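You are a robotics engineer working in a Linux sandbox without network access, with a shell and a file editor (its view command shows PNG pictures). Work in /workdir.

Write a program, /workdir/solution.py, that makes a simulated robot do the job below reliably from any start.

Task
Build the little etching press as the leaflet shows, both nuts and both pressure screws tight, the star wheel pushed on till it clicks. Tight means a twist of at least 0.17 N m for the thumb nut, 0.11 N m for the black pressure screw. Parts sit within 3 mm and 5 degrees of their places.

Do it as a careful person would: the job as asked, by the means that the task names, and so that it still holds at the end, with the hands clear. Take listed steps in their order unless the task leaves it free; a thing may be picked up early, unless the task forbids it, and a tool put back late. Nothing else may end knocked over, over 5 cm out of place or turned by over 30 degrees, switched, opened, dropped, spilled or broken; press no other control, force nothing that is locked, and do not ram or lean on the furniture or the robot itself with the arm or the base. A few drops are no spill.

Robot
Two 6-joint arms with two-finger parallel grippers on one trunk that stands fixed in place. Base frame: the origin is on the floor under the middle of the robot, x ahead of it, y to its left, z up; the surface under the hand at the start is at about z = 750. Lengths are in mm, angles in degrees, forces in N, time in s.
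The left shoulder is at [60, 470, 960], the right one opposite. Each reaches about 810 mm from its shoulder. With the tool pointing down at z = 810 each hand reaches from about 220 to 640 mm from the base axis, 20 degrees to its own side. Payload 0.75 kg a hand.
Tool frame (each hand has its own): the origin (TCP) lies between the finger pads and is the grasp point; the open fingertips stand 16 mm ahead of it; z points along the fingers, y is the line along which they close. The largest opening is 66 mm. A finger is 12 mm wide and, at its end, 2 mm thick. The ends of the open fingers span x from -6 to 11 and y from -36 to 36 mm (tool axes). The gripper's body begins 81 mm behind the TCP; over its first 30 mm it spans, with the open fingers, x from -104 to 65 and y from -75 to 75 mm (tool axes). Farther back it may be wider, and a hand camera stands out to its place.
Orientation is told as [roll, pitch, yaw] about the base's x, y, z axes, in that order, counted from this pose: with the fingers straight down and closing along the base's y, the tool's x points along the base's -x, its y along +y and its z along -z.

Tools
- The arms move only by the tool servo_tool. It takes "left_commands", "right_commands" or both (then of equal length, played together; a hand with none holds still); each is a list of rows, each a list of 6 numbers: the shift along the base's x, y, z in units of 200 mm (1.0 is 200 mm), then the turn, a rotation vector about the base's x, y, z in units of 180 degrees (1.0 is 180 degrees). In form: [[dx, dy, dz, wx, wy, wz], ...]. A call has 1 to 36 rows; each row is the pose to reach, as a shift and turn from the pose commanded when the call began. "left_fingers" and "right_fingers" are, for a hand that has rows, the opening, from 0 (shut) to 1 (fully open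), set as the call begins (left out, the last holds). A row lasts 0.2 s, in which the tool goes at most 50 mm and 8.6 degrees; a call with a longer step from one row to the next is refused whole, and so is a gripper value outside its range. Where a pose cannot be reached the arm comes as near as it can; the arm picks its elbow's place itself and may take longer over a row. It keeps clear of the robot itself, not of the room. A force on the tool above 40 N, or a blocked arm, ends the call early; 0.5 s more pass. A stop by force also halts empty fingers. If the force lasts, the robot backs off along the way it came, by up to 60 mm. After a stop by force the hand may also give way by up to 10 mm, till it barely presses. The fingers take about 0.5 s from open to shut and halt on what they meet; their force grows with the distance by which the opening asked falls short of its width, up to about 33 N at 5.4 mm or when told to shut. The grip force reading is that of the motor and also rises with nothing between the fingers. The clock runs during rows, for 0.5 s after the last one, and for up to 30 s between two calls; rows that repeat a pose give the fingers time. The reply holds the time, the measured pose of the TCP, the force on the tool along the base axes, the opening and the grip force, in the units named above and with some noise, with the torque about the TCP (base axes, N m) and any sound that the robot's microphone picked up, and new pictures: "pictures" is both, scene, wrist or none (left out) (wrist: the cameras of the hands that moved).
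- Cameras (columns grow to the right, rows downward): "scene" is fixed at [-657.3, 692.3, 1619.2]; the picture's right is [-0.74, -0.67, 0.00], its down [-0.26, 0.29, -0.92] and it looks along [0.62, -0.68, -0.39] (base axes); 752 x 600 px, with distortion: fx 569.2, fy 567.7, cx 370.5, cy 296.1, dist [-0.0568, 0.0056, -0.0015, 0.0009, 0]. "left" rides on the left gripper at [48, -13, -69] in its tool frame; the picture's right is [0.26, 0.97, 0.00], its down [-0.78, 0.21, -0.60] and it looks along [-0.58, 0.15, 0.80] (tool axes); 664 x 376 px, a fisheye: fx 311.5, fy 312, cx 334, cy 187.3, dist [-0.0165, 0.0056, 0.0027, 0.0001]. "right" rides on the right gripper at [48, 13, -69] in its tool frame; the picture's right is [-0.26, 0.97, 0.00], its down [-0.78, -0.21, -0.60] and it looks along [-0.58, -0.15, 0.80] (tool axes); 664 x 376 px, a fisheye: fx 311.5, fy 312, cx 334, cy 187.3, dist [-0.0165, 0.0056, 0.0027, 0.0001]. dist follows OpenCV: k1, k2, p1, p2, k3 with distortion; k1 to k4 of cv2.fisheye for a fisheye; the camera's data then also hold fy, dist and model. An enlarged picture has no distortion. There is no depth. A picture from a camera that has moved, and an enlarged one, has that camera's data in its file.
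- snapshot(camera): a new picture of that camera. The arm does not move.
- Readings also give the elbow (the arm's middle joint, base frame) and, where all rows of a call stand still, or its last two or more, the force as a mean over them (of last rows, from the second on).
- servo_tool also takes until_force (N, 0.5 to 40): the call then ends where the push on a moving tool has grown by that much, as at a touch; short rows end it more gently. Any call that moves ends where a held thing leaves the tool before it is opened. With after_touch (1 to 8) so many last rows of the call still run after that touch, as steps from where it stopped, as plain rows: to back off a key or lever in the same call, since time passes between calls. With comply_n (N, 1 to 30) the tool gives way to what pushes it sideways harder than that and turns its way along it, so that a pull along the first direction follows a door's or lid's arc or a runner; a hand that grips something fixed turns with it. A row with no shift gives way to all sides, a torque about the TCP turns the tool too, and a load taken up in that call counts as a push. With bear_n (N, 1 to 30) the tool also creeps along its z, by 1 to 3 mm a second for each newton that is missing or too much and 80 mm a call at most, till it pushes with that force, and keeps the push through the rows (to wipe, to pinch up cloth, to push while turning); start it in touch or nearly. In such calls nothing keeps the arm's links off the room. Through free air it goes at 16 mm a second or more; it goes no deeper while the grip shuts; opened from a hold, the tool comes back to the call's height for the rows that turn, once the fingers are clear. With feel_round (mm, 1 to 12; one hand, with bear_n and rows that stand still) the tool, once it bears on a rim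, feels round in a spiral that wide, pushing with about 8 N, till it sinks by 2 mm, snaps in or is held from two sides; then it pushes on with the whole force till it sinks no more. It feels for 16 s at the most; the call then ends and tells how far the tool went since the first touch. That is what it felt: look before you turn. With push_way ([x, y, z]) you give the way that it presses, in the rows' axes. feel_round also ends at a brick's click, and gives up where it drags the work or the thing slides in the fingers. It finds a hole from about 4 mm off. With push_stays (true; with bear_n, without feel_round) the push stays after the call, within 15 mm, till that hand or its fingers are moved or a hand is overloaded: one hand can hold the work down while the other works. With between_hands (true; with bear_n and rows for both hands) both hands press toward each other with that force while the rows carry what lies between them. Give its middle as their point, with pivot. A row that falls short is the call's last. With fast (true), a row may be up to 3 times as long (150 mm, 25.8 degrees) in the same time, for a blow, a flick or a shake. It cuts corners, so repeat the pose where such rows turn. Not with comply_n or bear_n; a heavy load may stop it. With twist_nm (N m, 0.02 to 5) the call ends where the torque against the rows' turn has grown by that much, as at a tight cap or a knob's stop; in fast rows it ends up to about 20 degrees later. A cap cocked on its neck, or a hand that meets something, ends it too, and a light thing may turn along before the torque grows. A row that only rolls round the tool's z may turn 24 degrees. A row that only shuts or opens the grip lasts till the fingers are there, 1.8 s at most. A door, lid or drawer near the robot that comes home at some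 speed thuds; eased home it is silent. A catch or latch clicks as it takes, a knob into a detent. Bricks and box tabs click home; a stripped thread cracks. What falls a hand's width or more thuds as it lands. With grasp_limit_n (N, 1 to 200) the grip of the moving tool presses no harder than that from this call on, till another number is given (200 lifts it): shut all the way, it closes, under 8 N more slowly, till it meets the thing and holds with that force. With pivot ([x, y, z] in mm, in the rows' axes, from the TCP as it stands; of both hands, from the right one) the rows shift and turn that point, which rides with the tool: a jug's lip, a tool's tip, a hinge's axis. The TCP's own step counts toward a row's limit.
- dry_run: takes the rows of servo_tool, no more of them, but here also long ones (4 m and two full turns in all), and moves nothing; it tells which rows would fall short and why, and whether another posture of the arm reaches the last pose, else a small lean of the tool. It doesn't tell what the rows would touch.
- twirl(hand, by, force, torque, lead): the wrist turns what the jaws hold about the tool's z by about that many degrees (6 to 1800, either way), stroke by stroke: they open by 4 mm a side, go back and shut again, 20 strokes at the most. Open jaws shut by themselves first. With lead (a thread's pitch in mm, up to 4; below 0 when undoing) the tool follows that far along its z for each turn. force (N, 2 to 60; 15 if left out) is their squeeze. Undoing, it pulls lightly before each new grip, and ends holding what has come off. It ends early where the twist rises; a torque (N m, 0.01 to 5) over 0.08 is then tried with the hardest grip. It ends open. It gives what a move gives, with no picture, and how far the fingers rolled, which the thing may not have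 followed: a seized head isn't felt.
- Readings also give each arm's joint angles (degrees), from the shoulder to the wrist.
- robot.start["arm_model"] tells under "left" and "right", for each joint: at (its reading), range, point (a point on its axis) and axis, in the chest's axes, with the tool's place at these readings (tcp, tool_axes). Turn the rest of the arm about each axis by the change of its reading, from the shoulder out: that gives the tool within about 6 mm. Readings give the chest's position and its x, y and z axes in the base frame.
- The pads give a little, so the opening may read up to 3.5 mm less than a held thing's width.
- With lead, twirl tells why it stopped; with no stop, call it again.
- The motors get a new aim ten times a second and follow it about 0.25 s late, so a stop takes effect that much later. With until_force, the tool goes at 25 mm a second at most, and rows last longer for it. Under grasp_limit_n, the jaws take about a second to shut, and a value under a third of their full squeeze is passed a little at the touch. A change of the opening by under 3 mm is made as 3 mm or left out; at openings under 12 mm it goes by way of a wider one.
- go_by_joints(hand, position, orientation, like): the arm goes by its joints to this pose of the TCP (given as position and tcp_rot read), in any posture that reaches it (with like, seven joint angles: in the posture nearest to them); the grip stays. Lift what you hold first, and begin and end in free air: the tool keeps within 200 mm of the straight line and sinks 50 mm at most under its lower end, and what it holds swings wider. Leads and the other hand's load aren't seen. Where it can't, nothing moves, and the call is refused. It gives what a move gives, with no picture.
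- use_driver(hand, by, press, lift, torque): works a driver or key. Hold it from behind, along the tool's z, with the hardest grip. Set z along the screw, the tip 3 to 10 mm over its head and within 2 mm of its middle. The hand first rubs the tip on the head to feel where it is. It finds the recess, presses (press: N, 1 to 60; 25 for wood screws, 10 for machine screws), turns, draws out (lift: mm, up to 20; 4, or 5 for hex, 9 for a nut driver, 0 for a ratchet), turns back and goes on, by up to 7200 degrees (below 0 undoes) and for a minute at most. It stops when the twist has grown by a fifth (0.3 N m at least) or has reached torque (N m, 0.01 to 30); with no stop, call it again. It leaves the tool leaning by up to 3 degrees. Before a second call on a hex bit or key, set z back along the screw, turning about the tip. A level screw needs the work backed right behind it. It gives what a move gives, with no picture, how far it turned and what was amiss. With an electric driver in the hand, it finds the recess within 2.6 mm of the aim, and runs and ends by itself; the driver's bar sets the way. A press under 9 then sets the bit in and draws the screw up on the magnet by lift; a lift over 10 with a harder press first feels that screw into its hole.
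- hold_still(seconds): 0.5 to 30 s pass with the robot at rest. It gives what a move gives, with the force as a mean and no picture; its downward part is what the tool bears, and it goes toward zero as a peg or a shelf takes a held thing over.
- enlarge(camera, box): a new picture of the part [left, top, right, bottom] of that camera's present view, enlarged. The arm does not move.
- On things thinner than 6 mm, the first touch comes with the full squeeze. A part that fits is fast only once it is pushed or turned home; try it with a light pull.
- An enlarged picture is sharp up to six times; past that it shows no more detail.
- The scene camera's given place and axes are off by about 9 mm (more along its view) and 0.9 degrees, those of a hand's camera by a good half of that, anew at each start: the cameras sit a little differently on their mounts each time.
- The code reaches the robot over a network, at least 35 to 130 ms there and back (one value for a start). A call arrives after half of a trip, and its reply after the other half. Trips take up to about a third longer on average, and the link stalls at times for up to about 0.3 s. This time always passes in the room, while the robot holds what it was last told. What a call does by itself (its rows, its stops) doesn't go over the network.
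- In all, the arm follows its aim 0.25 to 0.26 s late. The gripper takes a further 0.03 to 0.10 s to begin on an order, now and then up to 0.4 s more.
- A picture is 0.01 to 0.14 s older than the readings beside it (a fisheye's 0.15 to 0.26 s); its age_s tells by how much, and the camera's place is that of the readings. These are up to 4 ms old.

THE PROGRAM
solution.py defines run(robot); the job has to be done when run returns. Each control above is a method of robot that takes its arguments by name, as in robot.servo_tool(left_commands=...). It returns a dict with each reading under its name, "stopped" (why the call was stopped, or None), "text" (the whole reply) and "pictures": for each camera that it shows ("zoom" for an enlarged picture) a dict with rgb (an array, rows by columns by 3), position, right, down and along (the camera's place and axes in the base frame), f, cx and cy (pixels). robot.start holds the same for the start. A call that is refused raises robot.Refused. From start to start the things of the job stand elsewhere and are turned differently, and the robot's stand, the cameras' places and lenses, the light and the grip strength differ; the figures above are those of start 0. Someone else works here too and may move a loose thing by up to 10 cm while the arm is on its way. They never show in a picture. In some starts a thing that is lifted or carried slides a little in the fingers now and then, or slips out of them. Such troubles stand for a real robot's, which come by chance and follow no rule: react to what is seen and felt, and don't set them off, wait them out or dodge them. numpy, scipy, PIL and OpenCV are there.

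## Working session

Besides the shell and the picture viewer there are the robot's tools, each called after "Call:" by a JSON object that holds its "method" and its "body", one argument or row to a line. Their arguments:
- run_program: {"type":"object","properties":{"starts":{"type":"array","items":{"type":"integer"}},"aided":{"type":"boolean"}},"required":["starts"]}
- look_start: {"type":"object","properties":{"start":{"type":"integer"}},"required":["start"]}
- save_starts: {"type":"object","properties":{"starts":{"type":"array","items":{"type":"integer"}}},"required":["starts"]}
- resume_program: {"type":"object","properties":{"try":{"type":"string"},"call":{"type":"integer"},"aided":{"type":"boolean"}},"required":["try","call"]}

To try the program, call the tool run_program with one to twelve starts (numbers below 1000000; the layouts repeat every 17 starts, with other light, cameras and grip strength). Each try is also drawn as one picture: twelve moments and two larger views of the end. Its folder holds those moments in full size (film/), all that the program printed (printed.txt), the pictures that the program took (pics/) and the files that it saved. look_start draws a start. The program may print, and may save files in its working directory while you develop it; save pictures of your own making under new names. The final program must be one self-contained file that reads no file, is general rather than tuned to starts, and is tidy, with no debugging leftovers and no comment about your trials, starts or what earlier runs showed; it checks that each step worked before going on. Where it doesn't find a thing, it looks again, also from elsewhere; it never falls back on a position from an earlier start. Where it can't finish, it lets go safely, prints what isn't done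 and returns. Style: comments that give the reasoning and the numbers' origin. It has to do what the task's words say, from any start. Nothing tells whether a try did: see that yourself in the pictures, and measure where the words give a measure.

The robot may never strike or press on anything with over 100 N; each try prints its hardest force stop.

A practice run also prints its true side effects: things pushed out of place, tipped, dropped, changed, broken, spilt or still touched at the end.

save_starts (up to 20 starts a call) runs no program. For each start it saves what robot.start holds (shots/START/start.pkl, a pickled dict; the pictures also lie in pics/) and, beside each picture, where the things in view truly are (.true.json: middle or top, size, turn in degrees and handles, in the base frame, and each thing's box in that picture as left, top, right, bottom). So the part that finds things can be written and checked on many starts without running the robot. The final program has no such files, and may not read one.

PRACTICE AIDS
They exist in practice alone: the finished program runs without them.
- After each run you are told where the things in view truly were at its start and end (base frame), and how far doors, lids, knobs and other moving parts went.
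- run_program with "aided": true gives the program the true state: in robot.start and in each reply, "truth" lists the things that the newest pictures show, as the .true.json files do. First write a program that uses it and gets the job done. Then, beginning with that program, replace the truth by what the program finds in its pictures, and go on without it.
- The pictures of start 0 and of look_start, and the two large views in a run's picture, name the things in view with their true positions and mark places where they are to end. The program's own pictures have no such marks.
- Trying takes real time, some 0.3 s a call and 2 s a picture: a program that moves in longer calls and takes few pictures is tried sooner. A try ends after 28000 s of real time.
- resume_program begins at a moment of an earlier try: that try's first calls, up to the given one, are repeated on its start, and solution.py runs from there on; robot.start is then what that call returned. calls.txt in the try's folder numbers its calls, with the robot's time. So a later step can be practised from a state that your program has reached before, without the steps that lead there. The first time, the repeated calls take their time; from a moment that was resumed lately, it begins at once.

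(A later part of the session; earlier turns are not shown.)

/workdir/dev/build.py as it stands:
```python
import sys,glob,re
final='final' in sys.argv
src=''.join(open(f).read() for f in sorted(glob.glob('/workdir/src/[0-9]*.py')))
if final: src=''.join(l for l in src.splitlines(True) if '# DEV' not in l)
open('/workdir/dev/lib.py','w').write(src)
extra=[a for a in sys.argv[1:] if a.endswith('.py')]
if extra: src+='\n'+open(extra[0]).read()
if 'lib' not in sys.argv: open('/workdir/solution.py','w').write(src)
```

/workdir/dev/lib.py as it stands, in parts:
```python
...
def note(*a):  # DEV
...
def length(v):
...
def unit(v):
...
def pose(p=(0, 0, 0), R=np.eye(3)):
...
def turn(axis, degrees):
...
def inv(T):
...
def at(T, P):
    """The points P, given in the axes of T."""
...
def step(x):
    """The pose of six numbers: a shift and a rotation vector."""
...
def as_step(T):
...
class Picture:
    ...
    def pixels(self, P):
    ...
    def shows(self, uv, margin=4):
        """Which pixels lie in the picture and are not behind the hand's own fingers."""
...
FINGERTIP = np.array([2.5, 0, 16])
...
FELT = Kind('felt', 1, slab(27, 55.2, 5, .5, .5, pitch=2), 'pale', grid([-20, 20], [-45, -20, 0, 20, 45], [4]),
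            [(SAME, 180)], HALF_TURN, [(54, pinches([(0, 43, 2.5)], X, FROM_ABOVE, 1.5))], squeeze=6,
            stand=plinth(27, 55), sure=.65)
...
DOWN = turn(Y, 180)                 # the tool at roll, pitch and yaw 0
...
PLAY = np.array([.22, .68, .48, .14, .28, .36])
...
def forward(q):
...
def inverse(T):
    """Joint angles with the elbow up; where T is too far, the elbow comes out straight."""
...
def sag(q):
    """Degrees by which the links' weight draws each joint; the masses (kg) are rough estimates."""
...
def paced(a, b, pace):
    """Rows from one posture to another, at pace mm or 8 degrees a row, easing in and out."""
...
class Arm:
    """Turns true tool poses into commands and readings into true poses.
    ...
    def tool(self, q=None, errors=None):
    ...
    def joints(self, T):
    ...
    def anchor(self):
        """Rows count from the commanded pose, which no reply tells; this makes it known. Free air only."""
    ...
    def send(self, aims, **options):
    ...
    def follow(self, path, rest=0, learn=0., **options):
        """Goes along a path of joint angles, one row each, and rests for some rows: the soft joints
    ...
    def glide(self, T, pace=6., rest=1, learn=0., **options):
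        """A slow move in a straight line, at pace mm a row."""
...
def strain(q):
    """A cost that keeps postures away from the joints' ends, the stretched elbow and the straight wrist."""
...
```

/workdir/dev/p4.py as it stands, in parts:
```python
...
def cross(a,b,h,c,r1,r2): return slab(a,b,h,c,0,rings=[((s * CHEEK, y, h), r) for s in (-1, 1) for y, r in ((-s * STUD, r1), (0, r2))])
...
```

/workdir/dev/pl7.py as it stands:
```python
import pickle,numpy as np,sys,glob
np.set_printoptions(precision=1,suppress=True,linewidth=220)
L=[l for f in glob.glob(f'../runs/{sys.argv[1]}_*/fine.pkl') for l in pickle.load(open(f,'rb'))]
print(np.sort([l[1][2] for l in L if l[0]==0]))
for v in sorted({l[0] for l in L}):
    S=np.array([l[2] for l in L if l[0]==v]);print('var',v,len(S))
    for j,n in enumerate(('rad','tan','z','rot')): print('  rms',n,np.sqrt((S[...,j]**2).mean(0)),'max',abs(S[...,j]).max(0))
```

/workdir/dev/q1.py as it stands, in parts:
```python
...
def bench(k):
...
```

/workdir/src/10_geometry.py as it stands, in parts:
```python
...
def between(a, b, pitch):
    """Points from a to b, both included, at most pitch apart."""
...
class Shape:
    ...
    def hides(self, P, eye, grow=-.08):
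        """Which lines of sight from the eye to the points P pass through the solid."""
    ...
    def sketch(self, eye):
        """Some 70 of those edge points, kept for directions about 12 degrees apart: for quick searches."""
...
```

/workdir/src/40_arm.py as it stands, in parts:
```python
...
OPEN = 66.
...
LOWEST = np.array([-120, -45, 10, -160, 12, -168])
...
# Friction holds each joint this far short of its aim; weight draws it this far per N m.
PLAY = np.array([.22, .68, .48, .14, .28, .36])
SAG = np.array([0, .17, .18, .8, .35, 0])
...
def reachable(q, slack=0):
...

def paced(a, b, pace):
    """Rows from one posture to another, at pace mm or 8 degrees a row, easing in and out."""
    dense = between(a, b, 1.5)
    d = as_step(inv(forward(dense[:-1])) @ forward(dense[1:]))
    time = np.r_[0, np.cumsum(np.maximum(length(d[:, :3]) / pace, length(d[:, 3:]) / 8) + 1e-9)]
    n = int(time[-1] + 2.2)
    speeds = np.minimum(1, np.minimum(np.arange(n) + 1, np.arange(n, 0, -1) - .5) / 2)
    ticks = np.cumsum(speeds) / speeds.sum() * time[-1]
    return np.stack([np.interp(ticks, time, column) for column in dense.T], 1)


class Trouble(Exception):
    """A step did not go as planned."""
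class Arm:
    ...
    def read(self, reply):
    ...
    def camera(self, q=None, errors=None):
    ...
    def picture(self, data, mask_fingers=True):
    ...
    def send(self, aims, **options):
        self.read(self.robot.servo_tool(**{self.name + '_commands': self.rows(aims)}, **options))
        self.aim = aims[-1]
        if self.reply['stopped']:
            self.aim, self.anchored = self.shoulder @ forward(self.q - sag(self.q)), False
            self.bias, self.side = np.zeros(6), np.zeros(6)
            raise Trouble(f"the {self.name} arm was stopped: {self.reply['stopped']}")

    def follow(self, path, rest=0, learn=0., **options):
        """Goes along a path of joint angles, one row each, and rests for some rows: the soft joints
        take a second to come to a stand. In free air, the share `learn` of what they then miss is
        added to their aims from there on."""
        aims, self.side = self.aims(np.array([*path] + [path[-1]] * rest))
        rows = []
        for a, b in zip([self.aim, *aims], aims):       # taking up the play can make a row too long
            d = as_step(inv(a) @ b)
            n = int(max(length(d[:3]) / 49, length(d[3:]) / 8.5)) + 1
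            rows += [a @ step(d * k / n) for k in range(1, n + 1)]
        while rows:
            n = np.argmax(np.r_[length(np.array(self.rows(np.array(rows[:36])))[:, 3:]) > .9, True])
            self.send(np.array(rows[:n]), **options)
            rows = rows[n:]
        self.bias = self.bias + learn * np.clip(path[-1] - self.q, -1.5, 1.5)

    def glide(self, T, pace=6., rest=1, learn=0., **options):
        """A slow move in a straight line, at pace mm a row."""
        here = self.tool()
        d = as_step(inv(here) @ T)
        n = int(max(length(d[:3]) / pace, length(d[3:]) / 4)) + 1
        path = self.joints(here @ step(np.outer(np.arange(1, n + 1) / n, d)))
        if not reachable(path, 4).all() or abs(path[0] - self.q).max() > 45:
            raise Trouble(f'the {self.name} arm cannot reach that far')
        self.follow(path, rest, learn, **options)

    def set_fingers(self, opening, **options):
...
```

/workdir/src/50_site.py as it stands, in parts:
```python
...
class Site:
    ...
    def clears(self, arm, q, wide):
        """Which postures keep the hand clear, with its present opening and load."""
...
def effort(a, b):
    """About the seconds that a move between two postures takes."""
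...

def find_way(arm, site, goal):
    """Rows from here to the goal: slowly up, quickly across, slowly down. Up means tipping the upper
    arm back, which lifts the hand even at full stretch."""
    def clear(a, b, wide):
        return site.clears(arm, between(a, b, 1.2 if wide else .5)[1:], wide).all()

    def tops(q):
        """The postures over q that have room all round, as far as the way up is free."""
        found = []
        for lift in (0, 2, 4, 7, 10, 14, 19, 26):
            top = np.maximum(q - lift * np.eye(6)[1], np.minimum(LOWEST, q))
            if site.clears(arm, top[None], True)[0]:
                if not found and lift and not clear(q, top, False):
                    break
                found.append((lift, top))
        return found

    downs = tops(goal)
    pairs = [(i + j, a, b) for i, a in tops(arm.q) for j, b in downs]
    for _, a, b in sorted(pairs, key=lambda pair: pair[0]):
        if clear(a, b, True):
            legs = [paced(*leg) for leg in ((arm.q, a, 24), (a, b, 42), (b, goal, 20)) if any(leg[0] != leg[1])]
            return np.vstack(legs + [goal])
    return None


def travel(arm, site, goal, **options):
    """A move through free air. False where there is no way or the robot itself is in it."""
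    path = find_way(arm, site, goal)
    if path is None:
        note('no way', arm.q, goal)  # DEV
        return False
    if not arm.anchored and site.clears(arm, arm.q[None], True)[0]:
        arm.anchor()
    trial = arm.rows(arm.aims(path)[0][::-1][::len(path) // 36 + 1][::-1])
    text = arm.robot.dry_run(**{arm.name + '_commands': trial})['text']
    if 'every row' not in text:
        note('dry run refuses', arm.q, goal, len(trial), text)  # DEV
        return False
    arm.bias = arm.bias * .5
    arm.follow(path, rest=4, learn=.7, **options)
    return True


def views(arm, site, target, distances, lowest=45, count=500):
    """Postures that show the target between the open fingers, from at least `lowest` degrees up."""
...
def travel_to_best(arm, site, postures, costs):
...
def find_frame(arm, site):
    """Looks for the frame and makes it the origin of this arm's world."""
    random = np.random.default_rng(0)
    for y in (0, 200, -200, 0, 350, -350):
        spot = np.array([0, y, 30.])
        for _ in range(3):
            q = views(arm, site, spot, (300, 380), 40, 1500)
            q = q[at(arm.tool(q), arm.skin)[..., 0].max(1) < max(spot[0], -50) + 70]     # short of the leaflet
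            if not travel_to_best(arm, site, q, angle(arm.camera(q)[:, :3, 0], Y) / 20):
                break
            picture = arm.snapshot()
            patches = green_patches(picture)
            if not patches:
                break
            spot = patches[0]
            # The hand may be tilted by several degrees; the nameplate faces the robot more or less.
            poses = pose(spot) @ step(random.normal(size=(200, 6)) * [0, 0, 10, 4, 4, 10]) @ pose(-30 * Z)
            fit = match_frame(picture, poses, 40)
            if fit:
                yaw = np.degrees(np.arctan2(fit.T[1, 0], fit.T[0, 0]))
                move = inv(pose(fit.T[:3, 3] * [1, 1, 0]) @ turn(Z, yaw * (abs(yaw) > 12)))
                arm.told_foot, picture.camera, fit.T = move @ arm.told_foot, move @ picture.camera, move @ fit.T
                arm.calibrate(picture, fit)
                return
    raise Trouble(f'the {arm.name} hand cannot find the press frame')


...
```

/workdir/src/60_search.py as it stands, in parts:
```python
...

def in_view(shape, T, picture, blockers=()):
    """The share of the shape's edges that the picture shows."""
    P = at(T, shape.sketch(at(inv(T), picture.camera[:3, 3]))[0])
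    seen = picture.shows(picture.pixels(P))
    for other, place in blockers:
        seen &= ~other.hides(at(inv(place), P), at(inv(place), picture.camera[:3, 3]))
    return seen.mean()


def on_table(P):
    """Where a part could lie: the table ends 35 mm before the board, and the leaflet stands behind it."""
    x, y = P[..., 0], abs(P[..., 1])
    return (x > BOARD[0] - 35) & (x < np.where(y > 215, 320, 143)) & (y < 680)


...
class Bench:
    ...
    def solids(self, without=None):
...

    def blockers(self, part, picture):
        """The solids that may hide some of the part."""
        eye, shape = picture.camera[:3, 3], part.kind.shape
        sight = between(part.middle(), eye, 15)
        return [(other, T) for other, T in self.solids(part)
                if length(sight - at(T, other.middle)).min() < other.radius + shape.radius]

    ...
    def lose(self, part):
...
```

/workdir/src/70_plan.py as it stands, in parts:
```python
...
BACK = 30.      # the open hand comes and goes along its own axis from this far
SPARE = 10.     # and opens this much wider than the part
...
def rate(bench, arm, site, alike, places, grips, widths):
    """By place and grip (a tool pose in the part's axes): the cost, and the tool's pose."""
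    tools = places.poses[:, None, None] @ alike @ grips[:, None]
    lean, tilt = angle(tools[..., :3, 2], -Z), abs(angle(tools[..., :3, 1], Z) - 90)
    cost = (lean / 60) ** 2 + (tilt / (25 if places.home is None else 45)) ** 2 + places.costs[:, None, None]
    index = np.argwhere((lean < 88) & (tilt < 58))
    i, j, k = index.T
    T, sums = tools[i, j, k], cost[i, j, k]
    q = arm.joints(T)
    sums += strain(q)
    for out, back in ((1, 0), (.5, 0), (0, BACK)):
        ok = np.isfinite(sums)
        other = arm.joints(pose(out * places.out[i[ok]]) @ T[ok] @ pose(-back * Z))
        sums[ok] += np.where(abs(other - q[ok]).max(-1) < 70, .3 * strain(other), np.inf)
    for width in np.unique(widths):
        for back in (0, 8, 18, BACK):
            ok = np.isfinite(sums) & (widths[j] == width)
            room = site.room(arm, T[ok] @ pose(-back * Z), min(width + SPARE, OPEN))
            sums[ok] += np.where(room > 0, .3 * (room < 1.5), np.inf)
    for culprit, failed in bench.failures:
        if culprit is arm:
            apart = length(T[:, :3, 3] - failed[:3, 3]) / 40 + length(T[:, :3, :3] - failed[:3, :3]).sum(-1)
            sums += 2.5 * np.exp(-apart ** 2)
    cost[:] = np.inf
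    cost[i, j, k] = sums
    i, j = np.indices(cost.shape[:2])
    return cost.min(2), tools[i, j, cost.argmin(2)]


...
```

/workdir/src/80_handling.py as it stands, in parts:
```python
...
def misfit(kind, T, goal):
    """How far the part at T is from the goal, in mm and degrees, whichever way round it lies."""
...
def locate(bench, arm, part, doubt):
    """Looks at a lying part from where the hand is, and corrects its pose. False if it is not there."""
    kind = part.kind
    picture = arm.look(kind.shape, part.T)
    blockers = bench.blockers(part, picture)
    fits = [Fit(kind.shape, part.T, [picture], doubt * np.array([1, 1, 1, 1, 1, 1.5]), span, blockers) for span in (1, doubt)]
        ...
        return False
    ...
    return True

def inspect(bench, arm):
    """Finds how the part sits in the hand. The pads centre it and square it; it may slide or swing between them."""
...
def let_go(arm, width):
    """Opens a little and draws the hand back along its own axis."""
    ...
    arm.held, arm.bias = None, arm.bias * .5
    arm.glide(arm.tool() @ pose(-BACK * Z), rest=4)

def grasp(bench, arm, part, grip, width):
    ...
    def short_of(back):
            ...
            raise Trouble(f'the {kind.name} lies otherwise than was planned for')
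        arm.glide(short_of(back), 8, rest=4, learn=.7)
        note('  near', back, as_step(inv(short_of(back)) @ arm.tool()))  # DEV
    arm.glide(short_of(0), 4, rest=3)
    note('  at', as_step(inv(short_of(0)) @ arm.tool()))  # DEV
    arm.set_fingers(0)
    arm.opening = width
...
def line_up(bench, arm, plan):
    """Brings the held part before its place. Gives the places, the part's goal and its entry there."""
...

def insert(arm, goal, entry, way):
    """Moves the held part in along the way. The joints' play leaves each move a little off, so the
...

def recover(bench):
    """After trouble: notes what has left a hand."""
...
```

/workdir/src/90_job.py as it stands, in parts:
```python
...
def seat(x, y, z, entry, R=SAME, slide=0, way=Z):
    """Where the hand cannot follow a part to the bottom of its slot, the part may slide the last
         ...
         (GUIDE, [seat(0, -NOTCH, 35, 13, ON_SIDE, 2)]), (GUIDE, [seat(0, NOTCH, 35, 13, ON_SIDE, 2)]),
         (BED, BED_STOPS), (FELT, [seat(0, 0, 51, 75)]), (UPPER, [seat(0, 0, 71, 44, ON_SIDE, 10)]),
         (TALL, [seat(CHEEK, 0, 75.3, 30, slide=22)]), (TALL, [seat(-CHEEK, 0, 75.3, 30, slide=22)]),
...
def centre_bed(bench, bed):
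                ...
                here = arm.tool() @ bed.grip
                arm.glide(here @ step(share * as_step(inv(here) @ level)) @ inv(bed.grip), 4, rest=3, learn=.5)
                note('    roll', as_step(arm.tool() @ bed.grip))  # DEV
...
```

```bash
cd /workdir/runs/016_start5; sed -n '140,162p;378,424p' notes.txt | grep -v "pic " | cut -c1-150; grep -n "no way\|dry run\|TROUBLE\|SAVED" ../016_start2/notes.txt | cut -c1-330 | head -8;  grep -B8 -m1 "SAVED 1" ../016_start2/notes.txt | cut -c1-200
```

```text
61| put [13.7] True [ 39.   0. 101.] lean 48.27
61|   inspect short bearing block 2 0.87 223 slid [-0.    0.09  0.21  0.06 -0.02  0.02] w 26.7 at [ 38.49   1.88 126.94] TRUE [ 38   2 126] yaw 91.0 t
61|     in 13.0 [-1.    0.18 -2.85] [ 0.1   0.14 -0.03] [-5.4  7.9  1.2]
61|     in 10.0 [ 0.1  -2.4   1.47] [-0.31 -0.28 -0.56] [-6.2  8.5 -0.2]
61|     in 8.0 [0.3  0.58 2.  ] [ 0.1  -0.15  0.08] [-0.4  0.9  1.8]
61|     in 7.0 [-0.49  0.21 -2.85] [0.04 0.15 0.05] [ 1.1 -1.7  0.8]
61|     in 6.5 [-0.26  1.07 -2.37] [ 0.28  0.33 -0.16] [ 2.  -3.7 -4. ]
61|     in 6.0 [ 0.87  0.84 -0.6 ] [ 0.03 -0.06  0.05] [-3.7  6.5 -0.4]
61|     in 0.3 [1.62 0.35 4.08] [-0.09 -0.45  0.13] [-6.1  7.7  2.9]
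61|     in -1.7 [1.73 0.01 6.1 ] [-0.1  -0.45  0.03] [-1.4  1.8  4.9]
61| TROUBLE the short bearing block does not go in
61| put [16.3] True [ 39.   0. 101.] lean 48.25
61|   inspect short bearing block 2 0.86 224 slid [-0.   -0.03 -0.01 -0.09 -0.03  0.03] w 26.7 at [ 38.72  -0.76 123.97] TRUE [ 39  -1 123] yaw 90.0 t
61|     in 13.0 [-0.05 -1.46 -0.54] [-0.09  0.1  -0.23] [  8.  -12.8  -1.2]
61|     in 10.0 [-0.26  0.1  -0.29] [-0.01  0.02  0.1 ] [ 7.8 -9.9 -1.9]
61|     in 8.0 [-0.12  0.21 -1.47] [-0.01 -0.08  0.05] [ 0.8 -1.9  0.2]
61|     in 0.3 [-0.17  1.17  1.7 ] [-0.07  0.03  0.23] [-5.6  6.7  0.8]
61|   locate short bearing block [0.79, 0.79] 0.0 16 moved [ 0.02 -0.   -0.03 -0.01  0.28 -0.01] at [38.95  0.   17.82] TRUE [39  0 17] yaw 90.0 tilt 
61|   seated False (np.float64(0.0), np.float64(0.0))
69| put [0.4] True [ 0.  0. 51.] lean 37.76
69|   inspect felt 2 0.79 294 slid [ 0.11 -0.    0.25 -0.16  0.31 -0.37] w 53.5 at [  1.25   1.94 144.77] TRUE [  1   2 144] yaw -89.0 tilt 0
69|     in 84.0 [ 1.76 -0.41  2.8 ] [-0.08 -0.64  0.14] [-6.7  4.1 -0.2]
69|     in 81.0 [-0.65 -0.8  -0.96] [-0.15  0.02 -0.07] [-1.7  0.7  1.2]
69|     in 79.0 [-0.01 -0.8  -0.18] [ 0.05  0.09 -0.05] [-7.8  4.7 -0.9]
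69|     in 78.0 [-1.41 -0.54 -3.27] [-0.04  0.33 -0.17] [12.6 -8.1 -0.8]
69|     in 77.5 [1.19 0.25 0.86] [-0.05 -0.3   0.3 ] [-0.8  0.  -3.9]
69|     in 77.0 [-1.16 -0.22  3.06] [-0.06  0.07 -0.34] [-6.5  3.7 -0.4]
69|     in 68.0 [ 1.72  0.43 -1.08] [ 0.16 -0.17  0.16] [ 3.7 -1.8  1.6]
69|     in 46.0 [0.01 0.7  0.54] [ 0.01 -0.03  0.1 ] [ 1.4 -0.8  1.4]
69|     in 24.0 [1.24 0.42 1.14] [-0.06 -0.14  0.05] [ 1.3 -2.6  1.3]
69|     in 0.3 [0.18 0.11 2.52] [-0.29 -0.    0.05] [0.2 1.3 3.8]
69|     in -1.7 [ 1.07 -0.67  4.64] [-0.31 -0.25 -0.08] [-10.6   7.3   4.5]
69| TROUBLE the felt does not go in
69| put [2.9] True [ 0.  0. 51.] lean 37.45
69|   inspect felt 2 0.81 294 slid [-0.1  -0.07  0.1  -0.2  -0.05 -0.05] w 53.5 at [ -1.48   0.26 143.06] TRUE [ -2   0 142] yaw -91.0 tilt 1
69|     in 84.0 [ 1.11  0.18 -2.53] [ 0.1  -0.02  0.31] [11.4 -8.2  0. ]
69|     in 81.0 [ 0.34  1.06 -2.06] [0.2  0.05 0.29] [12.6 -7.7 -0.1]
69|     in 79.0 [-0.8   0.44 -0.38] [-0.02 -0.15 -0.27] [ 0.  -0.8 -0.6]
70|     in 78.0 [-1.51  0.21  2.86] [-0.01  0.18 -0.35] [-10.8   6.7  -0.4]
70|     in 77.5 [1.69 0.2  1.69] [-0.12 -0.37  0.2 ] [ 1.8 -1.3  3. ]
70|     in 77.0 [-1.98  0.69 -1.92] [ 0.21  0.44 -0.07] [-0.3  0.9 -0.3]
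70|     in 68.0 [ 1.45 -0.69  2.13] [-0.19 -0.44  0.39] [ 1.3 -2.1  1.7]
70|     in 46.0 [ 1.47 -1.12  2.05] [-0.25 -0.22  0.32] [ 2.1 -2.1  2.9]
70|     in 24.0 [ 0.44 -1.16 -0.65] [-0.19  0.07  0.1 ] [-2.2  0.9  1.8]
70|     in 0.3 [ 1.71 -1.72  2.55] [-0.35 -0.12  0.1 ] [-0.4  0.2  4.3]
70|     in -1.7 [ 1.72 -1.81  4.65] [-0.46 -0.29  0.03] [ 5.9 -5.2  1. ]
70| TROUBLE the felt does not go in
70| put [5.4] True [ 0.  0. 51.] lean 37.5
70|   inspect felt 2 0.79 295 slid [-0.08 -0.05  0.11 -0.18  0.04 -0.19] w 53.5 at [ -0.63   0.4  139.67] TRUE [ -1   1 139] yaw -90.0 tilt 1
70|     in 84.0 [ 0.59  0.07 -3.01] [-0.06 -0.03  0.16] [11.6 -8.2 -0.3]
70|     in 81.0 [-0.79  0.34  1.52] [-0.06  0.12 -0.07] [ 5.2 -1.9 -1.6]
70|     in 79.0 [1.05 0.09 1.07] [-0.15 -0.1   0.35] [ 3.8 -2.4  1.5]
70|     in 78.0 [-0.87  0.04  2.71] [ 0.04  0.11 -0.17] [-11.2   6.9  -0.9]
70|     in 77.5 [ 1.62 -0.18  0.34] [-0.06 -0.35  0.35] [ 3.  -1.5  2.2]
70|     in 77.0 [-2.74  0.18  0.83] [ 0.25  0.41 -0.6 ] [-11.    7.4  -1.3]
70|     in 68.0 [ 1.3  -1.32 -1.34] [-0.24 -0.12  0.18] [ 3.6 -2.3  1.6]
70|     in 46.0 [ 0.8  -0.4  -2.32] [-0.09 -0.23  0.3 ] [ 4.  -2.1  2.1]
70|     in 24.0 [ 1.79 -0.14  2.98] [-0.16 -0.5   0.35] [ 1.  -0.9  1.7]
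70|     in 22.0 [-1.38 -0.    0.73] [ 0.15  0.27 -0.37] [-4.7  1.6  0.7]
70|     in 0.3 [-0.77 -0.08  1.79] [ 0.02  0.44 -0.  ] [-5.9  3.7  4.8]
70|   locate felt [0.78, 0.78] 0.63 332 moved [ 0.45  1.42  3.08 -0.2   1.07  0.29] at [ 0.5   1.42 56.58] TRUE [-1  1 53] yaw -90.0 tilt 0
70|   seated True (np.float64(3.429845047077564), np.float64(1.1259416716475599))
162:87| SAVED 335
183:88| dry run refuses [ 26.07  41.42  61.89 -29.84  52.85 -94.64] [ -77.05   28.46  125.11   81.53   42.65 -143.91] 25 left hand would fall short: row 23, 24, 25 (row 23: the arm would meet the robot's body; short by 3.0 mm and 1.0 degrees; no clear posture reaches the last pose from here; it does with the tool turned by [-6.0
209:89| SAVED 1 363
212:90| no way [-26.55  50.55  76.   -53.32  47.11  98.39] [-24.15   9.06 128.85   2.8   40.91  50.34]
213:90| no way [-26.55  50.55  76.   -53.32  47.11  98.39] [-24.13  14.75 130.42   2.84  33.65  50.3 ]
214:90| TROUBLE there is no way to the short bearing block
217:91| no way [-26.53  50.53  75.98 -53.3   47.14  98.37] [ -23.22    8.58  129.44    2.79   40.8  -128.73]
218:91| no way [-26.53  50.53  75.98 -53.3   47.14  98.37] [ -23.2    14.33  131.03    2.84   33.46 -128.77]
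89|     in 49.84 [1.48 0.53 4.13] [-0.09 -0.3   0.23] [0.5 0.1 4.9]
89|     in 47.84 [1.4  0.53 3.5 ] [ 0.01 -0.29  0.24] [0.8 1.4 5. ]
89|     in 27.84 [ 0.69  0.33 -0.2 ] [ 0.09 -0.11  0.05] [ 0.5 -0.6  1.2]
89|     in 5.84 [ 0.87  0.17 -1.55] [ 0.19 -0.22  0.13] [0.8 0.4 2.9]
89|     in 0.3 [0.7  0.28 0.17] [-0.03  0.14  0.3 ] [-2.7  0.4  5.3]
89|   locate short bearing block [0.41, 0.88] 0.88 219 moved [ 0.81  0.39  0.33 -0.17 -1.63  0.23] at [39.64  0.41 18.18] TRUE [39  0 17] yaw -90.0 tilt 0
89|      pic 5
89|   seated True (np.float64(0.8288772046910657), np.float64(1.6501977934445562))
89| SAVED 1 363
```

```bash
cd /workdir/dev; cat > x_fine.py <<'E'
def run(robot):
    n0=int(os.getcwd().split('start')[-1]);rng=np.random.default_rng(n0);L=[]
    a=Arm(robot,'right');a.anchor();a.told_foot=a.shoulder;a.follow(paced(a.q,np.array([0,10,80,0,80,0.]),40))
    OLD=PLAY.copy();NEW=np.array([.29,.6,.36,.1,.1,.2])
    def sample():
        while 1:
            p=np.array([rng.uniform(450,600),rng.uniform(-200,60),rng.uniform(845,890)]);p=at(a.shoulder@turn(Z,-40)@inv(a.shoulder),p);r=unit((p-a.shoulder[:3,3])*[1,1,0])
            T=pose(p)@turn(np.cross(r,Z),rng.uniform(0,55))@turn(r,rng.uniform(-20,20))@turn(Z,rng.uniform(-80,90))@DOWN
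            q=a.joints(pose(np.outer([0,25,50],Z))@T)
            if (strain(q)<2).all() and q[1,2]<50: return T
    for trial in range(16):
        G=sample();r=unit((G[:3,3]-a.shoulder[:3,3])*[1,1,0]);t=np.cross(Z,r);B=np.array([r,t,Z])
        for var in range(5):
            PLAY[:]=NEW if var else OLD
            goal=a.joints(pose(34*Z)@G);top=goal-7*np.eye(6)[1]
            a.follow(paced(a.q,top+rng.normal(size=6)*2,40))
            a.bias=a.bias*0;a.follow(np.vstack([paced(a.q,top,30),paced(top,goal,20)]),rest=4,learn=[.7,.5,0,0,0][var])
            H=pose(rng.normal(size=3)*.8)@G;S=[];was=pose(34*Z)@G
            for out in (34,29,25,22,17,12,0):
                T=pose(out*Z)@H
                if out<34:
                    if var<2: a.glide(T,5,rest=3,learn=[.7,.5][var] if out>20 else .3)
                    else:
                        g,gr=[(.7,.2),(.7,.7),(1,.2)][var-2]
                        here=a.tool();e=as_step(inv(here)@was)*np.repeat([g,gr],3)
                        want=here@step(e)@inv(was)@T
                        d=a.joints(want)-a.q;u=inverse(inv(a.shoulder)@a.aim)
                        frozen=(np.sign(d)!=a.side)&(abs(d)<[.04,.08,.1,.1,.1,.3])
                        side=np.where(frozen,a.side,np.sign(d));d=np.where(frozen,0,d)
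                        n=int(length(want[:3,3]-here[:3,3])/5)+1
                        U=u+(side-a.side)*PLAY+np.outer(np.r_[np.arange(1,n+1)/n,1,1,1],d-sag(a.q+d)+sag(a.q));a.side=side
                        a.send(a.shoulder@forward(U));was=T
                S.append(np.r_[B@(a.tool()[:3,3]-T[:3,3]),length(as_step(inv(H)@a.tool())[3:])])
            L.append((var,a.joints(G),np.array(S)))
    pickle.dump(L,open('fine.pkl','wb'))
E
python build.py x_fine.py
```

```text
(no output)
```

Call:
{"method": "run_program", "body": {
  "starts": [11,28]
}}

```text
start 11: the program ran to its end; ended at 1115 s after 642 calls; force stops 0; side effects: none; picture: runs/023_start11/film.png
truly, at the start (base frame, mm): short bearing block middle [338.0, 270.0, 766.0], turned -14.0 degrees; tall bearing block middle [313.0, 11.0, 773.0], turned 149.0 degrees; guide roller middle [380.0, 440.0, 775.0], turned -90.0 degrees; short bearing block middle [274.0, 496.0, 766.0], turned 4.0 degrees; tall bearing block middle [254.0, -38.0, 773.0], turned 74.0 degrees; guide roller middle [380.0, 505.0, 775.0], turned -90.0 degrees; lower roller middle [385.0, 350.0, 782.0], turned -90.0 degrees; long-shafted roller middle [384.0, -50.0, 782.0], turned -90.0 degrees; little press bed middle [510.0, 430.0, 773.0], turned -90.0 degrees; felt pad middle [285.0, 150.0, 772.0], turned -90.0 degrees; crosshead middle [400.0, -145.0, 773.0], turned -90.0 degrees; thumb nut middle [312.0, -289.0, 757.0], turned 78.0 degrees; thumb nut middle [398.0, -283.0, 757.0], turned 173.0 degrees; black pressure screw middle [439.0, -292.0, 764.0], turned -88.0 degrees; black pressure screw middle [485.0, -207.0, 775.0], turned 79.0 degrees; little star wheel middle [512.0, -95.0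, 778.0], turned -90.0 degrees
truly, at the end (base frame, mm): short bearing block middle [338.0, 270.0, 766.0], turned -14.0 degrees; tall bearing block middle [313.0, 11.0, 773.0], turned 149.0 degrees; guide roller middle [380.0, 440.0, 775.0], turned -90.0 degrees; short bearing block middle [274.0, 496.0, 766.0], turned 4.0 degrees; tall bearing block middle [254.0, -38.0, 773.0], turned 74.0 degrees; guide roller middle [380.0, 505.0, 775.0], turned -90.0 degrees; lower roller middle [385.0, 350.0, 782.0], turned -90.0 degrees; long-shafted roller middle [384.0, -50.0, 782.0], turned -90.0 degrees; little press bed middle [510.0, 430.0, 773.0], turned -90.0 degrees; felt pad middle [285.0, 150.0, 772.0], turned -90.0 degrees; crosshead middle [400.0, -145.0, 773.0], turned -90.0 degrees; thumb nut middle [312.0, -289.0, 757.0], turned 78.0 degrees; thumb nut middle [398.0, -283.0, 757.0], turned 173.0 degrees; black pressure screw middle [439.0, -292.0, 764.0], turned -88.0 degrees; black pressure screw middle [485.0, -207.0, 775.0], turned 79.0 degrees; little star wheel middle [512.0, -95.0, 778.0], turned -90.0 degrees

start 28: the program ran to its end; ended at 1106 s after 642 calls; force stops 0; side effects: none; picture: runs/023_start28/film.png
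truly, at the start (base frame, mm): short bearing block middle [338.0, 270.0, 766.0], turned -14.0 degrees; tall bearing block middle [313.0, 11.0, 773.0], turned 149.0 degrees; guide roller middle [380.0, 440.0, 775.0], turned -90.0 degrees; short bearing block middle [274.0, 496.0, 766.0], turned 4.0 degrees; tall bearing block middle [254.0, -38.0, 773.0], turned 74.0 degrees; guide roller middle [380.0, 505.0, 775.0], turned -90.0 degrees; lower roller middle [385.0, 350.0, 782.0], turned -90.0 degrees; long-shafted roller middle [385.0, -50.0, 782.0], turned -90.0 degrees; little press bed middle [510.0, 430.0, 773.0], turned -90.0 degrees; felt pad middle [285.0, 150.0, 772.0], turned -90.0 degrees; crosshead middle [400.0, -145.0, 773.0], turned -90.0 degrees; thumb nut middle [312.0, -289.0, 757.0], turned 78.0 degrees; thumb nut middle [398.0, -283.0, 757.0], turned 173.0 degrees; black pressure screw middle [439.0, -292.0, 764.0], turned -88.0 degrees; black pressure screw middle [485.0, -207.0, 775.0], turned 79.0 degrees; little star wheel middle [512.0, -95.0, 778.0], turned -90.0 degrees
truly, at the end (base frame, mm): short bearing block middle [338.0, 270.0, 766.0], turned -14.0 degrees; tall bearing block middle [313.0, 11.0, 773.0], turned 149.0 degrees; guide roller middle [380.0, 440.0, 775.0], turned -90.0 degrees; short bearing block middle [274.0, 496.0, 766.0], turned 4.0 degrees; tall bearing block middle [254.0, -38.0, 773.0], turned 74.0 degrees; guide roller middle [380.0, 505.0, 775.0], turned -90.0 degrees; lower roller middle [385.0, 350.0, 782.0], turned -90.0 degrees; long-shafted roller middle [385.0, -50.0, 782.0], turned -90.0 degrees; little press bed middle [510.0, 430.0, 773.0], turned -90.0 degrees; felt pad middle [285.0, 150.0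, 772.0], turned -90.0 degrees; crosshead middle [400.0, -145.0, 773.0], turned -90.0 degrees; thumb nut middle [312.0, -289.0, 757.0], turned 78.0 degrees; thumb nut middle [398.0, -283.0, 757.0], turned 173.0 degrees; black pressure screw middle [439.0, -292.0, 764.0], turned -88.0 degrees; black pressure screw middle [485.0, -207.0, 775.0], turned 79.0 degrees; little star wheel middle [512.0, -95.0, 778.0], turned -90.0 degrees
```

```bash
cd /workdir/dev; python pl7.py 023
```

```text
[23.3 26.4 26.7 26.9 28.5 30.1 31.3 31.5 31.8 32.3 32.5 34.  34.5 34.8 35.5 35.8 36.2 36.4 38.9 39.6 40.3 40.4 42.2 45.2 48.  48.6 49.  50.3 50.8 51.8 52.1 52.2]
var 0 32
  rms rad [2.2 1.8 0.8 1.1 1.  0.9 0.8] max [5.1 4.5 1.8 3.6 2.4 2.5 1.6]
  rms tan [1.  0.8 0.7 0.6 0.7 0.5 0.8] max [2.9 2.2 1.4 1.2 1.4 1.1 1.8]
  rms z [4.2 4.9 2.3 2.6 3.1 2.1 2.3] max [ 8.6 10.3  6.4  7.8  8.9  3.9  5.6]
  rms rot [0.7 0.7 0.4 0.4 0.5 0.3 0.4] max [1.7 1.4 0.7 0.9 0.9 0.7 0.7]
var 1 32
  rms rad [1.6 1.1 1.1 0.9 0.9 0.7 0.8] max [3.6 2.4 2.4 2.  2.2 1.7 2.5]
  rms tan [1.7 0.7 0.8 0.5 0.6 0.6 0.6] max [4.2 1.3 1.8 1.2 1.2 1.3 1.9]
  rms z [4.1 3.  2.7 2.3 2.4 2.2 2.7] max [8.4 8.3 6.4 5.8 6.9 7.5 6.9]
  rms rot [0.6 0.4 0.4 0.4 0.3 0.3 0.3] max [1.1 0.7 0.7 0.6 0.8 0.7 0.7]
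var 2 32
  rms rad [1.8 1.2 0.9 1.2 1.  0.9 0.8] max [3.7 2.5 2.  3.7 2.5 2.2 2.2]
  rms tan [1.5 1.  0.7 0.8 0.7 0.6 0.6] max [5.  2.2 2.2 1.7 1.8 1.2 1.5]
  rms z [3.9 3.2 2.  3.  3.  2.6 2.3] max [7.7 7.1 5.7 7.7 9.1 6.7 5.7]
  rms rot [0.6 0.4 0.4 0.4 0.4 0.4 0.3] max [1.1 0.7 0.7 1.1 1.  1.  0.6]
var 3 32
  rms rad [1.6 1.4 1.2 1.1 1.  0.7 1.1] max [2.8 2.9 2.7 3.6 2.5 1.7 2.9]
  rms tan [1.5 0.9 0.9 0.7 0.7 0.7 0.8] max [3.4 2.  2.  2.4 1.6 2.1 1.8]
  rms z [4.3 3.  2.8 2.2 2.8 2.2 3. ] max [10.8  6.9  8.4  7.6  7.6  5.4  6.4]
  rms rot [0.6 0.5 0.5 0.4 0.4 0.4 0.4] max [1.2 1.  0.9 0.9 0.7 0.7 0.8]
var 4 32
  rms rad [1.8 1.6 0.7 1.1 1.1 1.1 1.2] max [4.1 3.1 1.5 3.  2.9 2.9 3.9]
  rms tan [1.9 1.3 0.7 0.6 0.5 0.6 0.6] max [5.1 3.7 1.6 1.5 1.1 1.4 1.7]
  rms z [4.4 4.3 3.2 3.1 4.1 2.8 4.2] max [ 9.6 10.2  8.8 10.4  9.3  6.6 12.5]
  rms rot [0.7 0.3 0.3 0.4 0.4 0.4 0.4] max [1.3 0.7 0.9 0.9 0.7 0.8 0.9]
```

```bash
cd /workdir
python - <<'E'
import re
def sub(p,a,b,n=1):
    p='/workdir/src/'+p;s=open(p).read();assert a in s,(p,a);open(p,'w').write(s.replace(a,b))
def cut(p,a,b,new):
    p='/workdir/src/'+p;s=open(p).read();i=s.index(a);j=s.index(b,i) if b else len(s);open(p,'w').write(s[:i]+new+s[j:])
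open('/workdir/dev/ed.py','w').write('''def sub(p,a,b):
    p='/workdir/src/'+p;s=open(p).read();assert a in s,(p,a);open(p,'w').write(s.replace(a,b))
def cut(p,a,b,new):
    p='/workdir/src/'+p;s=open(p).read();i=s.index(a);j=s.index(b,i) if b else len(s);open(p,'w').write(s[:i]+new+s[j:])
''')
sub('10_geometry.py','PLAY = np.array([.22, .68, .48, .14, .28, .36])','PLAY = np.array([.29, .6, .36, .1, .1, .2])')
cut('10_geometry.py','def paced(',None,'''def paced(postures, pace):
    """Rows through these postures, at pace mm or 8 degrees a row, easing in and out."""
    dense = np.vstack([between(a, b, 1.5) for a, b in zip(postures, postures[1:])])
    d = as_step(inv(forward(dense[:-1])) @ forward(dense[1:]))
    time = np.r_[0, np.cumsum(np.maximum(length(d[:, :3]) / pace, length(d[:, 3:]) / 8) + 1e-9)]
    n = int(time[-1] + 2.2)
    speeds = np.minimum(1, np.minimum(np.arange(n) + 1, np.arange(n, 0, -1) - .5) / 2)
    ticks = np.cumsum(speeds) / speeds.sum() * time[-1]
    return np.stack([np.interp(ticks, time, column) for column in dense.T], 1)
''')
cut('50_site.py','def find_way','def travel(','''def ways_up(arm, site, q):
    """Ways from q to postures over it that have room all round, as (height, postures, whether the way
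    is clear). They go straight up for a stretch and then tip the upper arm back, which lifts the hand
    even at full stretch."""
    line = np.vstack([q, arm.joints(pose(np.outer(np.arange(10, 131, 10), Z)) @ arm.tool(q))])
    fine = reachable(line[1:]) & (abs(np.diff(line, axis=0)).max(1) < 25)
    for n in sorted({0, min(3, np.argmin([*fine, False])), np.argmin([*fine, False])}):
        ways = []
        for lift in (0, 2, 4, 7, 10, 14, 19, 26):
            top = np.maximum(line[n] - lift * np.eye(6)[1], np.minimum(LOWEST, q))
            if site.clears(arm, top[None], True)[0]:
                ways.append((n + lift, [*line[:n + 1], top]))
        if ways and (ways[0][0] == 0 or site.clears(arm, between(*ways[0][1][-2:], .5)[1:], False).all()):
            return ways, True
    return ways, False


def find_way(arm, site, goal):
    """Rows from here to the goal: slowly up, quickly across, slowly down. A hand that already stands
    nearer to something than it should may still go up."""
    (ups, _), (downs, clear) = ways_up(arm, site, arm.q), ways_up(arm, site, goal)
    pairs = [(i + j, up, down[::-1]) for i, up in ups for j, down in downs if clear]
    for _, up, down in sorted(pairs, key=lambda pair: pair[0]):
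        if site.clears(arm, between(up[-1], down[0], 1.2)[1:], True).all():
            legs = ((up, 24), ([up[-1], down[0]], 42), (down, 20))
            return np.vstack([paced(leg, pace) for leg, pace in legs if any(leg[0] != leg[-1])] + [goal])
    return None


''')
sub('50_site.py','arm.follow(path, rest=4, learn=.7, **options)','arm.follow(path, rest=4, **options)')
sub('40_arm.py','''    def follow(self, path, rest=0, learn=0., **options):
        """Goes along a path of joint angles, one row each, and rests for some rows: the soft joints
        take a second to come to a stand. In free air, the share `learn` of what they then miss is
        added to their aims from there on."""''','''    def follow(self, path, rest=0, learn=.5, **options):
        """Goes along a path of joint angles, one row each, and rests for some rows: the soft joints
        take a second to come to a stand. The share `learn` of what they then miss is added to their
        aims from there on; only a share, because every move also scatters by about a millimetre."""''')
sub('40_arm.py','def glide(self, T, pace=6., rest=1, learn=0., **options):','def glide(self, T, pace=6., rest=3, learn=.5, **options):')
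sub('70_plan.py','''        for back in (0, 8, 18, BACK):
            ok = np.isfinite(sums) & (widths[j] == width)
            room = site.room(arm, T[ok] @ pose(-back * Z), min(width + SPARE, OPEN))''','''        for back, spare in ((0, SPARE), (8, SPARE), (18, SPARE), (BACK, SPARE), (0, 0)):
            ok = np.isfinite(sums) & (widths[j] == width)
            room = site.room(arm, T[ok] @ pose(-back * Z), min(width + spare, OPEN))''')
sub('90_job.py','(FELT, [seat(0, 0, 51, 75)])','(FELT, [seat(0, 0, 51, 75, slide=4)])')
sub('90_job.py','4, rest=3, learn=.5)','4)')
sub('80_handling.py','arm.glide(arm.tool() @ pose(-BACK * Z), rest=4)','arm.glide(arm.tool() @ pose(-BACK * Z), rest=4, learn=0)')
sub('80_handling.py','arm.glide(short_of(back), 8, rest=4, learn=.7)','arm.glide(short_of(back), 8, rest=4)')
sub('80_handling.py','''    arm.glide(short_of(0), 4, rest=3)
''','''    for _ in range(3):
        arm.glide(short_of(0), 4, learn=.3)
        note('  at', as_step(inv(short_of(0)) @ arm.tool()))  # DEV
        if length(at(inv(short_of(0)) @ arm.tool(), FINGERTIP) - FINGERTIP) < 1.8:
            break
''')
sub('80_handling.py','''    note('  at', as_step(inv(short_of(0)) @ arm.tool()))  # DEV
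    arm.set_fingers(0)''','''    arm.set_fingers(0)''')
sub('80_handling.py','rest=4, learn=.7)','rest=4)')
cut('80_handling.py','def insert','def recover','''def gap(arm, goal, way):
    """How far the held part is from its goal: along the way, and across it."""
    middle = arm.held.kind.shape.middle
    off = at(arm.tool() @ arm.held.grip, middle) - at(goal, middle)
    return off @ way, length(np.cross(off, way))


def insert(arm, goal, entry, way, leeway):
    """Moves the held part in along the way, to within `leeway` of its goal. It nears the mouth in short
    moves, each of which takes out some of what the last one missed. If it stands up on the rim, the
    hand feels round for the opening."""
    def move(out, learn=.5):
        arm.glide(pose(out * way) @ goal @ inv(arm.held.grip), 5, learn=learn)
        note('    in', out, as_step(arm.tool() @ arm.held.grip @ inv(goal))[3:], np.array(gap(arm, goal, way)), np.array(arm.reply[arm.name + '_wrist_force']))  # DEV
        return gap(arm, goal, way)[0]

    for out in (9, 6, 3.5):
        move(entry + out)
    felt = False
    for out in [*np.arange(entry - 8, 4, -22), 0]:
        now = move(out, .3)
        for lead in (1, 3):
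            if now > out + (2.5 if out else 1.2):
                before, now = now, move(out - lead, .3)
                if before - now < .5 and now < leeway:
                    break
        if now > max(out + 3, leeway) and now > entry - 6 and not felt:
            felt = True
            arm.bear(-way, 8, feel_round=4)
            now = gap(arm, goal, way)[0]
            note('    felt', np.array(gap(arm, goal, way)), arm.reply['text'].split('left_position')[0], arm.reply['text'].split('chest axes')[1][60:])  # DEV
        if now < 1.2:
            return
        if now > max(out + 3, leeway) or (not out and now > leeway):
            raise Trouble(f'the {arm.held.kind.name} does not go in')


def find_again(bench, arm, part):
    """Looks for a part that was let go where it should be, from elsewhere too if need be."""
    site, shape = bench.site(), part.kind.shape
    for _ in range(2):
        if locate(bench, arm, part, 2):
            return True
        q = views(arm, site, part.middle(), (120 + shape.radius, 220 + shape.radius), 40)
        q = q[np.argsort(effort(q, arm.q))[:60]]
        shown = [unhidden(shape, part.T, eye, bench.blockers(part, eye))[1].mean() for eye in arm.camera(q)[:, :3, 3]]
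        travel_to_best(arm, site, q, -10 * np.array(shown))
    return locate(bench, arm, part, 2)


def put(bench, arm, plan):
    """Puts the held part where the plan says. True if that is its seat and it is seen to sit there."""
    part = arm.held
    places, goal, entry = line_up(bench, arm, plan)
    try:
        insert(arm, goal, entry, places.way, 7 if places.home is None else min(4, entry - 2))
        inspect(bench, arm)
        if places.home is not None and (gap(arm, goal, places.way)[0] > max(entry - 1.5, 0) or misfit(part.kind, part.T, goal)[1] > 7):
            raise Trouble(f'the {part.kind.name} has shifted in the fingers')
    except Trouble:
        arm.bias = arm.bias * 0
        arm.glide(pose((entry + 14 - gap(arm, goal, places.way)[0]) * places.way) @ arm.tool(), rest=4)
        raise
    let_go(arm, part.width)
    part.T, part.entry = goal, entry
    if places.home is not None:
        alike = places.home @ part.kind.alike
        part.T = alike[length(as_step(inv(alike) @ goal)[:, 3:]).argmin()]
        part.entry += goal[2, 3] - part.T[2, 3]
    if not find_again(bench, arm, part):
        bench.lose(part)
        raise Trouble(f'the {part.kind.name} is not where it was put')
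    if places.home is not None:
        note('  seated', np.array(misfit(part.kind, part.T, places.home)))  # DEV
        part.seated = all(np.less(misfit(part.kind, part.T, places.home), (2.8, 4)))
    return part.seated


''')
sub('80_handling.py','bench.blockers(part, picture)','bench.blockers(part, picture.camera[:3, 3])')
sub('60_search.py','''    def blockers(self, part, picture):
        """The solids that may hide some of the part."""
        eye, shape = picture.camera[:3, 3], part.kind.shape
        sight = between(part.middle(), eye, 15)
        return [(other, T) for other, T in self.solids(part)
                if length(sight - at(T, other.middle)).min() < other.radius + shape.radius]''','''    def blockers(self, part, eye):
        """The solids that may hide some of the part."""
        sight = between(part.middle(), eye, 15)
        return [(other, T) for other, T in self.solids(part)
                if length(sight - at(T, other.middle)).min() < other.radius + part.kind.shape.radius]''')
cut('60_search.py','def in_view','def on_table','''def unhidden(shape, T, eye, blockers):
    """Points on the shape's edges, and which of them no blocker hides from the eye."""
    P = at(T, shape.sketch(at(inv(T), eye))[0])
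    hidden = [other.hides(at(inv(place), P), at(inv(place), eye)) for other, place in blockers]
    return P, ~np.any([np.zeros(len(P), bool), *hidden], 0)


def in_view(shape, T, picture, blockers=()):
    """The share of the shape's edges that the picture shows."""
    P, free = unhidden(shape, T, picture.camera[:3, 3], blockers)
    return (free & picture.shows(picture.pixels(P))).mean()


''')
cut('40_arm.py','''        if self.reply['stopped']:''','    def follow','''        if self.reply['stopped']:
            self.forget_aim()
            raise Trouble(f"the {self.name} arm was stopped: {self.reply['stopped']}")

    def forget_aim(self):
        self.aim, self.anchored = self.shoulder @ forward(self.q - sag(self.q)), False
        self.bias, self.side = np.zeros(6), np.zeros(6)

    def bear(self, way, force, rows=3, **options):
        """Lets the robot press the tool along that way by itself."""
        nudge = self.shoulder @ forward(self.joints(pose(way) @ self.tool()))
        self.read(self.robot.servo_tool(**{self.name + '_commands': [[0] * 6] * rows}, bear_n=force,
                                        push_way=unit(nudge[:3, 3] - self.told[:3, 3]).tolist(), **options))
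        self.forget_aim()

''')
E
cd dev; python build.py x_job.py; python -c "import lib"
```

```text
Traceback (most recent call last):
  File "<stdin>", line 11, in <module>
  File "<stdin>", line 3, in sub
AssertionError: ('/workdir/src/10_geometry.py', 'PLAY = np.array([.22, .68, .48, .14, .28, .36])')
```

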